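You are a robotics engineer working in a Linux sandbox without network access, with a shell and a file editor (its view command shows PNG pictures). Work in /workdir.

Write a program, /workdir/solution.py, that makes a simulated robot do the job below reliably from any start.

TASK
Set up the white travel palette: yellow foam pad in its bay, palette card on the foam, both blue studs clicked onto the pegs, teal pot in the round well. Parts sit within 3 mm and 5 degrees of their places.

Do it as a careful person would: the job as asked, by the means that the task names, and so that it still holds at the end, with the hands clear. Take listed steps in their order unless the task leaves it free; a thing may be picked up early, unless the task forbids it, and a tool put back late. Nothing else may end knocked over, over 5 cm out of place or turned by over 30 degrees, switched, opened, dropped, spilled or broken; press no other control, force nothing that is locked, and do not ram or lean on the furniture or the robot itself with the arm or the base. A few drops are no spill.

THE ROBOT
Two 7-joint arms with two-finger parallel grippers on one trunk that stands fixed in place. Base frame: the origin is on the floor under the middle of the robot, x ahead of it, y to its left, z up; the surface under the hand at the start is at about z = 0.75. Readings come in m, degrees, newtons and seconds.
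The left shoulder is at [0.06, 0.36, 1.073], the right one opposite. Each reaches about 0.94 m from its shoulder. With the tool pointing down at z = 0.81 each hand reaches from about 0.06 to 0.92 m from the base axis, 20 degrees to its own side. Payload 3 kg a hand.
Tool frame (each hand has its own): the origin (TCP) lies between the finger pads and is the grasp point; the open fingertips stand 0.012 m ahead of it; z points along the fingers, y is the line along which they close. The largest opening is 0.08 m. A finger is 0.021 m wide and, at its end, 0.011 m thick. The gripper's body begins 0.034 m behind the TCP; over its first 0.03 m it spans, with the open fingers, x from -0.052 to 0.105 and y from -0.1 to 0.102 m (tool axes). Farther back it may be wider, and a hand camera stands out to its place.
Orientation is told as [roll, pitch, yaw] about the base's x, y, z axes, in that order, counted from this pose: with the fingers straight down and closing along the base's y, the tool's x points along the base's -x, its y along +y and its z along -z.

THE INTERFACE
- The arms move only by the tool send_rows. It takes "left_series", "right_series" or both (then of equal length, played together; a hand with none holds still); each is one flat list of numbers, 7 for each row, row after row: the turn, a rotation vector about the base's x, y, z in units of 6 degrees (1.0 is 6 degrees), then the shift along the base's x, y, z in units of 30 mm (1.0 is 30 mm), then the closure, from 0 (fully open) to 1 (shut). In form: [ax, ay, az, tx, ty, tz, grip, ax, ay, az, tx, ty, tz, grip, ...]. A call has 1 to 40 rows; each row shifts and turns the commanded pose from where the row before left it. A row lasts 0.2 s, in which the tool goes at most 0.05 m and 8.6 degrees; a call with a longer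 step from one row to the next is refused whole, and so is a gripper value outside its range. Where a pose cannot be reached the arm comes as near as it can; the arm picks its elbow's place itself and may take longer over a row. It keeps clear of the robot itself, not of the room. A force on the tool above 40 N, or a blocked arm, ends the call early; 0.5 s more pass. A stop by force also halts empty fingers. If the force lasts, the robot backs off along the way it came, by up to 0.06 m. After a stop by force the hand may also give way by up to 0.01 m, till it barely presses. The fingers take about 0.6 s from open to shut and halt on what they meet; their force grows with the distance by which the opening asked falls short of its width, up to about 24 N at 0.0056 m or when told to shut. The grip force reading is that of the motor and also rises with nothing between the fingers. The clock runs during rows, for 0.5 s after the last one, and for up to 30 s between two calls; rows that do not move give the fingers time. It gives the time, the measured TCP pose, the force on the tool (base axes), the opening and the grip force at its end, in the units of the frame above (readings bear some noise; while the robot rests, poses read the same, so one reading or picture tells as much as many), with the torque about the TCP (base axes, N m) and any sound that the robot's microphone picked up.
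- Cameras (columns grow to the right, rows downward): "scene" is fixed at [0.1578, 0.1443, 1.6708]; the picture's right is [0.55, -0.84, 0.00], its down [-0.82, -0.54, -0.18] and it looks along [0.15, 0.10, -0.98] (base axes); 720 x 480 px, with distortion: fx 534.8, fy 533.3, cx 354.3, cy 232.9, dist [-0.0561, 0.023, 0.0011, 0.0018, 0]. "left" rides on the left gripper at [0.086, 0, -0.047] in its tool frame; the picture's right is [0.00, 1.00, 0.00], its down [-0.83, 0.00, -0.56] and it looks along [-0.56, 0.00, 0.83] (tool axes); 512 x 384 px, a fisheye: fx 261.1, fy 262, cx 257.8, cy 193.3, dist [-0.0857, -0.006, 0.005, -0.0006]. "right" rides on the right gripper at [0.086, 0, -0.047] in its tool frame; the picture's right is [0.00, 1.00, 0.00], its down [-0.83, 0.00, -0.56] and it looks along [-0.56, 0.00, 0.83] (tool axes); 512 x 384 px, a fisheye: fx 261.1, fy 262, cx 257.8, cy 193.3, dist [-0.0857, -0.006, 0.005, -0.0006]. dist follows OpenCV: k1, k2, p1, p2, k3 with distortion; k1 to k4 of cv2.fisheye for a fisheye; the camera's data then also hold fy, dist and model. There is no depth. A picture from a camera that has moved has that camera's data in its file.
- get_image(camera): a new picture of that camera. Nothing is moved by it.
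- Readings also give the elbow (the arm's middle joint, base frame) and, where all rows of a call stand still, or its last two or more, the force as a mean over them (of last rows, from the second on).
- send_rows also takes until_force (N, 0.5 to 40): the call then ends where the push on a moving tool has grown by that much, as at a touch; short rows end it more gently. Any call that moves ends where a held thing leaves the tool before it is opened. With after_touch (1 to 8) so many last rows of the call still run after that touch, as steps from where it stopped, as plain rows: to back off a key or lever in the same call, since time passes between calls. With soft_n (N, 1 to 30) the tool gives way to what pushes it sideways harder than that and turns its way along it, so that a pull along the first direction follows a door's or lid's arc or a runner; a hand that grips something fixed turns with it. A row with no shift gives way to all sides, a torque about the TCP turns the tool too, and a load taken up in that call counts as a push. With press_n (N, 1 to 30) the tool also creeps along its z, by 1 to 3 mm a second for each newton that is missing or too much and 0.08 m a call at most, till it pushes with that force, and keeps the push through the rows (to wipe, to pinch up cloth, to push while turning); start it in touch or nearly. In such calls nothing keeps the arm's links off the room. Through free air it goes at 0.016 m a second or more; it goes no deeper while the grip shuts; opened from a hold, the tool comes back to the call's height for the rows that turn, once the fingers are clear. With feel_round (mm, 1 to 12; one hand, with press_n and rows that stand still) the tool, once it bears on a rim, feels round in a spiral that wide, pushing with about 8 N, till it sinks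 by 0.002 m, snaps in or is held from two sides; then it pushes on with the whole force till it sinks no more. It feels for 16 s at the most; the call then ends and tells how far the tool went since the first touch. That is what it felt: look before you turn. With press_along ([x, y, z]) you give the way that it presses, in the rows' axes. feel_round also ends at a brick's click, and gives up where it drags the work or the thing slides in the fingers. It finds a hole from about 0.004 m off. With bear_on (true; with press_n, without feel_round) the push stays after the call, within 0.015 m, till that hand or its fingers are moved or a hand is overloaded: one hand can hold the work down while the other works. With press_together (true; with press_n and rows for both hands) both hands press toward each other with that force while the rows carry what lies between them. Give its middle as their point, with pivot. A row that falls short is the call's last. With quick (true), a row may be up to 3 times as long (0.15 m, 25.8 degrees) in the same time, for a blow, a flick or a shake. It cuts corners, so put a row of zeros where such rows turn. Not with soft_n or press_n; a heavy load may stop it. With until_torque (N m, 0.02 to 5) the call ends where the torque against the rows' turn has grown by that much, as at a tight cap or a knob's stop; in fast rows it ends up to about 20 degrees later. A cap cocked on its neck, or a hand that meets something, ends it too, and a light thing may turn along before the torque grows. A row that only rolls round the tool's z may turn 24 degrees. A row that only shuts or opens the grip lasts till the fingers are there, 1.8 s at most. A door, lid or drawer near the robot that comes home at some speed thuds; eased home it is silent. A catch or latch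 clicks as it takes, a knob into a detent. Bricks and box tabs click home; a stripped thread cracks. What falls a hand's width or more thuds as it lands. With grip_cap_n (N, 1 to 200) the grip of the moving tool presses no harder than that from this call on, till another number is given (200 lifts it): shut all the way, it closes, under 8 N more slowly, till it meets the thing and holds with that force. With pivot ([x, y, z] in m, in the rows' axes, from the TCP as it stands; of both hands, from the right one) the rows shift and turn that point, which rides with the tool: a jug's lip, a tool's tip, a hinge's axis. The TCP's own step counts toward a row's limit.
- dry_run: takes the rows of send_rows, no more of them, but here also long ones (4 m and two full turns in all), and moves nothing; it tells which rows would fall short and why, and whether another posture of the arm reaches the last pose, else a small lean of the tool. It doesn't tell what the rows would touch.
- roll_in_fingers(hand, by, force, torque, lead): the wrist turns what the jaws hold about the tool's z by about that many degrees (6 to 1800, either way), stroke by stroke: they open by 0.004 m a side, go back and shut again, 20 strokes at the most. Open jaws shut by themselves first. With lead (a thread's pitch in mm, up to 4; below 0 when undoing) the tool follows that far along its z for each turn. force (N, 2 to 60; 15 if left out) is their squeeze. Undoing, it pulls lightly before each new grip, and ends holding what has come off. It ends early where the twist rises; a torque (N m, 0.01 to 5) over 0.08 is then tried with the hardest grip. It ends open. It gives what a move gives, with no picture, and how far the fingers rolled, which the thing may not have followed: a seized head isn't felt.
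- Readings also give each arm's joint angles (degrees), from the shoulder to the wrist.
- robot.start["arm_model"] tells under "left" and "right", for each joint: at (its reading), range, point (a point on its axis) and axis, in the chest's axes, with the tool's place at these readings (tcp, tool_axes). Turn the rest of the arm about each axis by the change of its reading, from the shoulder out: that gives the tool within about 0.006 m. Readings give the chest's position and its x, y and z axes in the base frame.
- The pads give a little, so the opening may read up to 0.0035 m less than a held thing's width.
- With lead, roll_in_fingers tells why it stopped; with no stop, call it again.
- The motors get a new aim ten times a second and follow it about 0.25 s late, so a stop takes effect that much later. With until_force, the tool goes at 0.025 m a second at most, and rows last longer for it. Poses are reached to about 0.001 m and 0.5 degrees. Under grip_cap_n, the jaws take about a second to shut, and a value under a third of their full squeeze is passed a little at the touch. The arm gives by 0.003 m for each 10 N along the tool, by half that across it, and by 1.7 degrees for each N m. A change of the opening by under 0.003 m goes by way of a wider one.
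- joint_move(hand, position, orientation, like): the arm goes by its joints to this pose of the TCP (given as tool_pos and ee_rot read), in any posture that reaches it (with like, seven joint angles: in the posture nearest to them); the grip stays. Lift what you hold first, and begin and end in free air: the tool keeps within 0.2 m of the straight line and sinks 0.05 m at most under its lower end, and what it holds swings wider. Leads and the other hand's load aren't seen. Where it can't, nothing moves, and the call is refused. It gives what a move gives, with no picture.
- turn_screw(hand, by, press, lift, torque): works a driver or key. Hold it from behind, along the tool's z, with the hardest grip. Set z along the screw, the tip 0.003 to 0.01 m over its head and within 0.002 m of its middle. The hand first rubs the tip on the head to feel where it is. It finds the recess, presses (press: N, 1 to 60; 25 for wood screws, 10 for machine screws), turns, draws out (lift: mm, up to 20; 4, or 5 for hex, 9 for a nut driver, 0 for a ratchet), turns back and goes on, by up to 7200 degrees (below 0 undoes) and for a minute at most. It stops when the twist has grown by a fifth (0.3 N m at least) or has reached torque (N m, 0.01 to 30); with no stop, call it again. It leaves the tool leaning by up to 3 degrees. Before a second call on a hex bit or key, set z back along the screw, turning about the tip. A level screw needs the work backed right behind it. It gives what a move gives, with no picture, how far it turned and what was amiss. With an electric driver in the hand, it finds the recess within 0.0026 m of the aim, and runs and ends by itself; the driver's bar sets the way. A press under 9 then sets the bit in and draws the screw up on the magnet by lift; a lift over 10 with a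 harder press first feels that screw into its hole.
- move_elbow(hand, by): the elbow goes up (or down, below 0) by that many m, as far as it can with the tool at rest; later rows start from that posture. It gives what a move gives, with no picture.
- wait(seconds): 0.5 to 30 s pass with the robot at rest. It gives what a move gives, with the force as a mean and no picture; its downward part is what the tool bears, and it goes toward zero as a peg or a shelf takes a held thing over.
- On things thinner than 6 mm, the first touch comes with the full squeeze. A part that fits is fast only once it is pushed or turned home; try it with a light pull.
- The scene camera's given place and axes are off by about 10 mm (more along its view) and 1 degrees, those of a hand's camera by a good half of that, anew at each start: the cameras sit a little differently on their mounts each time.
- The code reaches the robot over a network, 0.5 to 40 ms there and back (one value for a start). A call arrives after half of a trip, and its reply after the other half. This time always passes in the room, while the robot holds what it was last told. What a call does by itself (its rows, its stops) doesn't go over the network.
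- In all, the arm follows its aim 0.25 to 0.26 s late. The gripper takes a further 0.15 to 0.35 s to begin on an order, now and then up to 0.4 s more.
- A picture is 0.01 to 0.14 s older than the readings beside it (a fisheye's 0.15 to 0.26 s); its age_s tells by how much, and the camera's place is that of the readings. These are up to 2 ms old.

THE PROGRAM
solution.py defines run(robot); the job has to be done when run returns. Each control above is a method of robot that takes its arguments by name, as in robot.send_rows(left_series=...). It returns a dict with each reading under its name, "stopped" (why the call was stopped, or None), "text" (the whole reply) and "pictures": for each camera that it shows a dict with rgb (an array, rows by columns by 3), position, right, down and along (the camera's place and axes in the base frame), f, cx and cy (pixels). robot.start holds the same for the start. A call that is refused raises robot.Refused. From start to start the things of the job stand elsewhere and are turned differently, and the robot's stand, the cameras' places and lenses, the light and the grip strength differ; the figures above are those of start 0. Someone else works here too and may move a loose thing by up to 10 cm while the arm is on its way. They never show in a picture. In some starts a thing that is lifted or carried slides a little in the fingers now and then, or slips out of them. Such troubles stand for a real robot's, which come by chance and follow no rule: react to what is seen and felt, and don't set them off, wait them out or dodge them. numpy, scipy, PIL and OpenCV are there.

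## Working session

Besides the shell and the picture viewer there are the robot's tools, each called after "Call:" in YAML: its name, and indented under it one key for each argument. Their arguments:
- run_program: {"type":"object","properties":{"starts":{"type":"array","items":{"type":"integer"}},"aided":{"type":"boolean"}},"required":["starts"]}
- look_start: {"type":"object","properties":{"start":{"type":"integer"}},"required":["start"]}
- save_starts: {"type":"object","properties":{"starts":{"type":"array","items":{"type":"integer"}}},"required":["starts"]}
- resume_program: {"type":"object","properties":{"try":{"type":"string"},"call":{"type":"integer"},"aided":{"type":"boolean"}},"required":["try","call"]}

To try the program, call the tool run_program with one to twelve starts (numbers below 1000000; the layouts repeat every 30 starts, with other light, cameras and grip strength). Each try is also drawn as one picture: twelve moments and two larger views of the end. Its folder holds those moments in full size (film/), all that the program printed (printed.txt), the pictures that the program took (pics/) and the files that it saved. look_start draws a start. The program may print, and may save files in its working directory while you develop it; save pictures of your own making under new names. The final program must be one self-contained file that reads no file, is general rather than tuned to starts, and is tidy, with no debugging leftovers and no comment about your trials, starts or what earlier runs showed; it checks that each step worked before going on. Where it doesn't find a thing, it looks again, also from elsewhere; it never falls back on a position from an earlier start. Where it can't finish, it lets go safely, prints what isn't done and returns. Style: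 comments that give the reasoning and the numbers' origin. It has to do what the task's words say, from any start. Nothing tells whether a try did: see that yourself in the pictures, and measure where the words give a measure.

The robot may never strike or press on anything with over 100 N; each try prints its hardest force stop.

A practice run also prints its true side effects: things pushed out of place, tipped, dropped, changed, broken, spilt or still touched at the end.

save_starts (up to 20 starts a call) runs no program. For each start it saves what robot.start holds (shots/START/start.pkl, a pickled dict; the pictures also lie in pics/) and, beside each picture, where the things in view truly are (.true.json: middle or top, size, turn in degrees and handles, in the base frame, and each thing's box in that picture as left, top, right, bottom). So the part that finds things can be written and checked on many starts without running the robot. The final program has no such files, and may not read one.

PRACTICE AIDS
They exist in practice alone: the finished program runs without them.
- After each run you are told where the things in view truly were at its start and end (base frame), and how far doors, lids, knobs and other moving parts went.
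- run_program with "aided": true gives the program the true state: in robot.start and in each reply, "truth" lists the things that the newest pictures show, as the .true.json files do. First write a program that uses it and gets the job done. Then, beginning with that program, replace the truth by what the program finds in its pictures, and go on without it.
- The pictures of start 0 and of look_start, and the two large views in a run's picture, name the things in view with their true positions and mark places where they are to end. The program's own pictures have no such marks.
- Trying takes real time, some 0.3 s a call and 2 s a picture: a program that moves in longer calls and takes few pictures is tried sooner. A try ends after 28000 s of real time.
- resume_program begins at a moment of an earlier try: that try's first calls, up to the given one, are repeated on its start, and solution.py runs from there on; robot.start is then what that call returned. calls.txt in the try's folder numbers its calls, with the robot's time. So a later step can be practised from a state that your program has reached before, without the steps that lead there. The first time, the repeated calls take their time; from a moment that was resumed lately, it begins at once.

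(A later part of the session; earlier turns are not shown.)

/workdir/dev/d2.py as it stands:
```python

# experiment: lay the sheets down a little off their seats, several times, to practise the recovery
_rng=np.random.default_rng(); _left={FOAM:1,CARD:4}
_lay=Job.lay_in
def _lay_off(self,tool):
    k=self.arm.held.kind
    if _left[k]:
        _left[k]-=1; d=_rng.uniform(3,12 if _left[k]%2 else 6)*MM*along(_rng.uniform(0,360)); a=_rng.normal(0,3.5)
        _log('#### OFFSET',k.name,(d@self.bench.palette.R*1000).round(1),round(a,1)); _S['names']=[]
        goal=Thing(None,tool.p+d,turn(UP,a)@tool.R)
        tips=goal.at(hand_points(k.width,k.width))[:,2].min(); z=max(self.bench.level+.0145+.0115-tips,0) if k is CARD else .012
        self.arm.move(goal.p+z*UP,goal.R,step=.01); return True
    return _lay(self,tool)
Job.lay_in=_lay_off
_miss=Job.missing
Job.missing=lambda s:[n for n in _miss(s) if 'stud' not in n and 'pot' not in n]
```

Call:
run_program:
  starts: [1029,304,308,320,324,328]
  aided: true

```text
start 1029: the program ran to its end; ended at 827 s after 427 calls; force stops 0; side effects: none; picture: runs/031_start1029/film.png
truly, at the start (base frame, m): travel palette middle [0.602, 0.209, 0.761], turned -82.0 degrees; yellow foam pad middle [0.703, 0.486, 0.767], turned 112.0 degrees; palette card middle [0.761, 0.422, 0.763], turned -168.0 degrees; teal water pot middle [0.73, 0.182, 0.765], turned 46.0 degrees; blue press stud middle [0.738, 0.311, 0.757], turned -12.0 degrees; blue press stud middle [0.657, 0.348, 0.757], turned 22.0 degrees; round battlement middle [0.44, 0.678, 0.749], turned 0.0 degrees
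truly, at the end (base frame, m): travel palette middle [0.602, 0.209, 0.761], turned -82.0 degrees; yellow foam pad middle [0.6, 0.23, 0.761], turned 98.0 degrees; palette card middle [0.599, 0.23, 0.764], turned 98.0 degrees; teal water pot middle [0.73, 0.182, 0.765], turned 46.0 degrees; blue press stud middle [0.738, 0.311, 0.757], turned -12.0 degrees; blue press stud middle [0.657, 0.348, 0.757], turned 22.0 degrees; model barrel middle [0.828, 0.038, 0.77], turned -90.0 degrees; model crate middle [0.85, -0.035, 0.767], turned -78.0 degrees; model altar middle [0.865, 0.14, 0.766], turned -118.0 degrees; model wall middle [0.925, 0.062, 0.77], turned -66.0 degrees; work mat middle [0.895, 0.06, 0.751], turned -90.0 degrees; bottle cap middle [0.845, -0.215, 0.808], turned -82.0 degrees; model pillar middle [0.96, -0.025, 0.779], turned -65.0 degrees; model tower middle [0.955, 0.155, 0.788], turned -90.0 degrees; light flesh paint bottle middle [0.845, -0.215, 0.784], turned -82.0 degrees
truly, parts that move: top desk drawer unit drawer slides from 0 (shut) to 315 (open) mm: 0 at the start, 0 to 0 on the way, 0 at the end; second desk drawer unit drawer slides from 0 (shut) to 315 (open) mm: 0 at the start, 0 to 0 on the way, 0 at the end
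pictures 132 robot s 826.6 real s 966

start 304: the program ran to its end; ended at 656 s after 328 calls; force stops 0; side effects: none; picture: runs/031_start304/film.png
truly, at the start (base frame, m): travel palette middle [0.363, 0.104, 0.761], turned -82.0 degrees; yellow foam pad middle [0.441, 0.434, 0.761], turned 42.0 degrees; palette card middle [0.484, 0.215, 0.75], turned 81.0 degrees; teal water pot middle [0.472, 0.102, 0.765], turned 9.0 degrees; blue press stud middle [0.373, 0.258, 0.757], turned -54.0 degrees; blue press stud middle [0.387, -0.054, 0.757], turned 170.0 degrees; model barrel middle [0.578, -0.062, 0.77], turned -90.0 degrees; model altar middle [0.615, 0.04, 0.766], turned -118.0 degrees; model tower middle [0.705, 0.055, 0.788], turned -90.0 degrees; model wall middle [0.675, -0.038, 0.77], turned -66.0 degrees; work mat middle [0.645, -0.04, 0.751], turned -90.0 degrees; model crate middle [0.6, -0.135, 0.767], turned -78.0 degrees; model pillar middle [0.71, -0.125, 0.779], turned -65.0 degrees; pad rest middle [0.406, 0.348, 0.757], turned -94.0 degrees; bottle cap middle [0.595, -0.315, 0.808], turned -82.0 degrees; palette lid middle [0.65, 0.315, 0.756], turned -89.0 degrees
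truly, at the end (base frame, m): travel palette middle [0.363, 0.104, 0.761], turned -82.0 degrees; yellow foam pad middle [0.361, 0.125, 0.761], turned -82.0 degrees; palette card middle [0.36, 0.126, 0.764], turned 97.0 degrees; teal water pot middle [0.472, 0.102, 0.765], turned 9.0 degrees; blue press stud middle [0.373, 0.258, 0.757], turned -54.0 degrees; blue press stud middle [0.387, -0.054, 0.757], turned 170.0 degrees; bottle cap middle [0.595, -0.315, 0.808], turned -82.0 degrees; model barrel middle [0.578, -0.062, 0.77], turned -90.0 degrees; light flesh paint bottle middle [0.595, -0.315, 0.784], turned -82.0 degrees; model crate middle [0.6, -0.135, 0.767], turned -78.0 degrees; model altar middle [0.615, 0.04, 0.766], turned -118.0 degrees; model wall middle [0.675, -0.038, 0.77], turned -66.0 degrees; work mat middle [0.645, -0.04, 0.751], turned -90.0 degrees; model pillar middle [0.71, -0.125, 0.779], turned -65.0 degrees; model tower middle [0.705, 0.055, 0.788], turned -90.0 degrees
truly, parts that move: top desk drawer unit drawer slides from 0 (shut) to 315 (open) mm: 0 at the start, 0 to 0 on the way, 0 at the end; second desk drawer unit drawer slides from 0 (shut) to 315 (open) mm: 0 at the start, 0 to 0 on the way, 0 at the end
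pictures 93 robot s 655.6 real s 791

start 308: the program ran to its end; ended at 975 s after 370 calls; force stops 0; side effects: none; picture: runs/031_start308/film.png
truly, at the start (base frame, m): travel palette middle [0.623, 0.167, 0.761], turned -88.0 degrees; yellow foam pad middle [0.811, 0.372, 0.761], turned -85.0 degrees; palette card middle [0.736, 0.142, 0.75], turned -119.0 degrees; teal water pot middle [0.578, -0.03, 0.765], turned -168.0 degrees; blue press stud middle [0.54, 0.241, 0.757], turned -32.0 degrees; blue press stud middle [0.745, 0.264, 0.757], turned 160.0 degrees; round battlement middle [0.44, 0.578, 0.749], turned 0.0 degrees; pad rest middle [0.65, 0.342, 0.757], turned -90.0 degrees; short castle wall middle [0.442, 0.678, 0.761], turned 94.0 degrees; blue capped turret middle [0.364, 0.64, 0.761], turned 0.0 degrees; gate pier middle [0.368, 0.71, 0.767], turned 7.0 degrees
truly, at the end (base frame, m): travel palette middle [0.623, 0.167, 0.761], turned -88.0 degrees; yellow foam pad middle [0.623, 0.189, 0.761], turned -89.0 degrees; palette card middle [0.681, 0.175, 0.758], turned -88.0 degrees; teal water pot middle [0.578, -0.03, 0.765], turned -168.0 degrees; blue press stud middle [0.54, 0.241, 0.757], turned -32.0 degrees; blue press stud middle [0.745, 0.264, 0.757], turned 160.0 degrees; model barrel middle [0.828, -0.062, 0.77], turned -90.0 degrees; model altar middle [0.865, 0.04, 0.766], turned -118.0 degrees; model crate middle [0.85, -0.135, 0.767], turned -78.0 degrees; model wall middle [0.925, -0.038, 0.77], turned -66.0 degrees; work mat middle [0.895, -0.04, 0.751], turned -90.0 degrees; model tower middle [0.955, 0.055, 0.788], turned -90.0 degrees; model pillar middle [0.96, -0.125, 0.779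], turned -65.0 degrees; bottle cap middle [0.845, -0.315, 0.808], turned -82.0 degrees
truly, parts that move: top desk drawer unit drawer slides from 0 (shut) to 315 (open) mm: 0 at the start, 0 to 0 on the way, 0 at the end; second desk drawer unit drawer slides from 0 (shut) to 315 (open) mm: 0 at the start, 0 to 0 on the way, 0 at the end
Not done: card on the foam. Reason: Stuck('dev guard')
pictures 134 robot s 974.6 real s 1221

start 320: the program ran to its end; ended at 703 s after 386 calls; force stops 0; side effects: none; picture: runs/031_start320/film.png
truly, at the start (base frame, m): travel palette middle [0.59, 0.219, 0.761], turned -81.0 degrees; yellow foam pad middle [0.72, 0.289, 0.753], turned 2.0 degrees; palette card middle [0.609, 0.455, 0.764], turned 107.0 degrees; teal water pot middle [0.58, 0.034, 0.765], turned -132.0 degrees; blue press stud middle [0.706, 0.141, 0.757], turned -90.0 degrees; blue press stud middle [0.744, 0.363, 0.757], turned -66.0 degrees; model barrel middle [0.828, -0.012, 0.77], turned -90.0 degrees; model crate middle [0.85, -0.085, 0.767], turned -78.0 degrees; model altar middle [0.865, 0.09, 0.766], turned -118.0 degrees; pad rest middle [0.636, 0.414, 0.757], turned -98.0 degrees; bottle cap middle [0.845, -0.265, 0.808], turned -82.0 degrees; work mat middle [0.895, 0.01, 0.751], turned -90.0 degrees; round battlement middle [0.44, 0.628, 0.749], turned 0.0 degrees; light flesh paint bottle middle [0.845, -0.265, 0.784], turned -82.0 degrees; model wall middle [0.925, 0.012, 0.77], turned -66.0 degrees; blue capped turret middle [0.364, 0.69, 0.761], turned 0.0 degrees
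truly, at the end (base frame, m): travel palette middle [0.59, 0.219, 0.761], turned -81.0 degrees; yellow foam pad middle [0.586, 0.241, 0.761], turned -81.0 degrees; palette card middle [0.586, 0.241, 0.764], turned 99.0 degrees; teal water pot middle [0.58, 0.034, 0.765], turned -132.0 degrees; blue press stud middle [0.706, 0.141, 0.757], turned -90.0 degrees; blue press stud middle [0.744, 0.363, 0.757], turned -66.0 degrees; pad rest middle [0.636, 0.414, 0.757], turned -98.0 degrees; model altar middle [0.865, 0.09, 0.766], turned -118.0 degrees; model barrel middle [0.828, -0.012, 0.77], turned -90.0 degrees; palette lid middle [0.9, 0.365, 0.756], turned -89.0 degrees; model tower middle [0.955, 0.105, 0.788], turned -90.0 degrees; work mat middle [0.895, 0.01, 0.751], turned -90.0 degrees; model wall middle [0.925, 0.012, 0.77], turned -66.0 degrees; model crate middle [0.85, -0.085, 0.767], turned -78.0 degrees
truly, parts that move: top desk drawer unit drawer slides from 0 (shut) to 315 (open) mm: 0 at the start, 0 to 0 on the way, 0 at the end; second desk drawer unit drawer slides from 0 (shut) to 315 (open) mm: 0 at the start, 0 to 0 on the way, 0 at the end
pictures 114 robot s 703.0 real s 808

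start 324: the program ran to its end; ended at 355 s after 200 calls; force stops 0; side effects: none; picture: runs/031_start324/film.png
truly, at the start (base frame, m): travel palette middle [0.641, 0.19, 0.761], turned 91.0 degrees; yellow foam pad middle [0.841, 0.311, 0.762], turned -70.0 degrees; palette card middle [0.854, 0.332, 0.761], turned -70.0 degrees; teal water pot middle [0.734, 0.234, 0.765], turned 4.0 degrees; blue press stud middle [0.8, 0.13, 0.757], turned -123.0 degrees; blue press stud middle [0.796, 0.198, 0.757], turned 23.0 degrees; round battlement middle [0.49, 0.628, 0.749], turned 0.0 degrees; pad rest middle [0.7, 0.392, 0.757], turned -90.0 degrees; blue capped turret middle [0.414, 0.69, 0.761], turned 0.0 degrees; short castle wall middle [0.492, 0.728, 0.761], turned 94.0 degrees; gate pier middle [0.418, 0.76, 0.767], turned 7.0 degrees; castle base middle [0.24, 0.695, 0.752], turned 0.0 degrees
truly, at the end (base frame, m): travel palette middle [0.652, 0.125, 0.761], turned 90.0 degrees; yellow foam pad middle [0.652, 0.104, 0.761], turned -90.0 degrees; palette card middle [0.652, 0.104, 0.764], turned -91.0 degrees; teal water pot middle [0.734, 0.234, 0.765], turned 4.0 degrees; blue press stud middle [0.8, 0.13, 0.757], turned -123.0 degrees; blue press stud middle [0.796, 0.198, 0.757], turned 23.0 degrees; model barrel middle [0.878, -0.012, 0.77], turned -90.0 degrees; model crate middle [0.9, -0.085, 0.767], turned -78.0 degrees; bottle cap middle [0.895, -0.265, 0.808], turned -82.0 degrees; model wall middle [0.975, 0.012, 0.77], turned -66.0 degrees; work mat middle [0.945, 0.01, 0.751], turned -90.0 degrees; light flesh paint bottle middle [0.895, -0.265, 0.784], turned -82.0 degrees; model pillar middle [1.01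, -0.075, 0.779], turned -65.0 degrees; model altar middle [0.915, 0.09, 0.766], turned -118.0 degrees; model tower middle [1.005, 0.105, 0.788], turned -90.0 degrees
truly, parts that move: top desk drawer unit drawer slides from 0 (shut) to 315 (open) mm: 0 at the start, 0 to 0 on the way, 0 at the end; second desk drawer unit drawer slides from 0 (shut) to 315 (open) mm: 0 at the start, 0 to 0 on the way, 0 at the end
pictures 64 robot s 354.5 real s 395

start 328: the program ran to its end; ended at 670 s after 314 calls; force stops 0; side effects: none; picture: runs/031_start328/film.png
truly, at the start (base frame, m): travel palette middle [0.503, 0.252, 0.761], turned 86.0 degrees; yellow foam pad middle [0.706, 0.44, 0.766], turned -47.0 degrees; palette card middle [0.497, 0.544, 0.75], turned -112.0 degrees; teal water pot middle [0.588, 0.236, 0.765], turned 80.0 degrees; blue press stud middle [0.611, 0.395, 0.757], turned 22.0 degrees; blue press stud middle [0.645, 0.28, 0.757], turned -70.0 degrees; model barrel middle [0.728, 0.088, 0.77], turned -90.0 degrees; model crate middle [0.75, 0.015, 0.767], turned -78.0 degrees; bottle cap middle [0.745, -0.165, 0.808], turned -82.0 degrees; model altar middle [0.765, 0.19, 0.766], turned -118.0 degrees; work mat middle [0.795, 0.11, 0.751], turned -90.0 degrees; light flesh paint bottle middle [0.745, -0.165, 0.784], turned -82.0 degrees; model wall middle [0.825, 0.112, 0.77], turned -66.0 degrees; model pillar middle [0.86, 0.025, 0.779], turned -65.0 degrees; pad rest middle [0.597, 0.509, 0.757], turned -99.0 degrees; model tower middle [0.855, 0.205, 0.788], turned -90.0 degrees
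truly, at the end (base frame, m): travel palette middle [0.504, 0.252, 0.761], turned 87.0 degrees; yellow foam pad middle [0.503, 0.231, 0.761], turned -93.0 degrees; palette card middle [0.503, 0.229, 0.764], turned 87.0 degrees; teal water pot middle [0.588, 0.236, 0.765], turned 80.0 degrees; blue press stud middle [0.611, 0.395, 0.757], turned 22.0 degrees; blue press stud middle [0.645, 0.28, 0.757], turned -70.0 degrees; pad rest middle [0.597, 0.509, 0.757], turned -99.0 degrees; model altar middle [0.765, 0.19, 0.766], turned -118.0 degrees; model barrel middle [0.728, 0.088, 0.77], turned -90.0 degrees; model tower middle [0.855, 0.205, 0.788], turned -90.0 degrees; work mat middle [0.795, 0.11, 0.751], turned -90.0 degrees; model wall middle [0.825, 0.112, 0.77], turned -66.0 degrees; model crate middle [0.75, 0.015, 0.767], turned -78.0 degrees; palette lid middle [0.839, 0.443, 0.756], turned -98.0 degrees
pictures 104 robot s 670.3 real s 878
```

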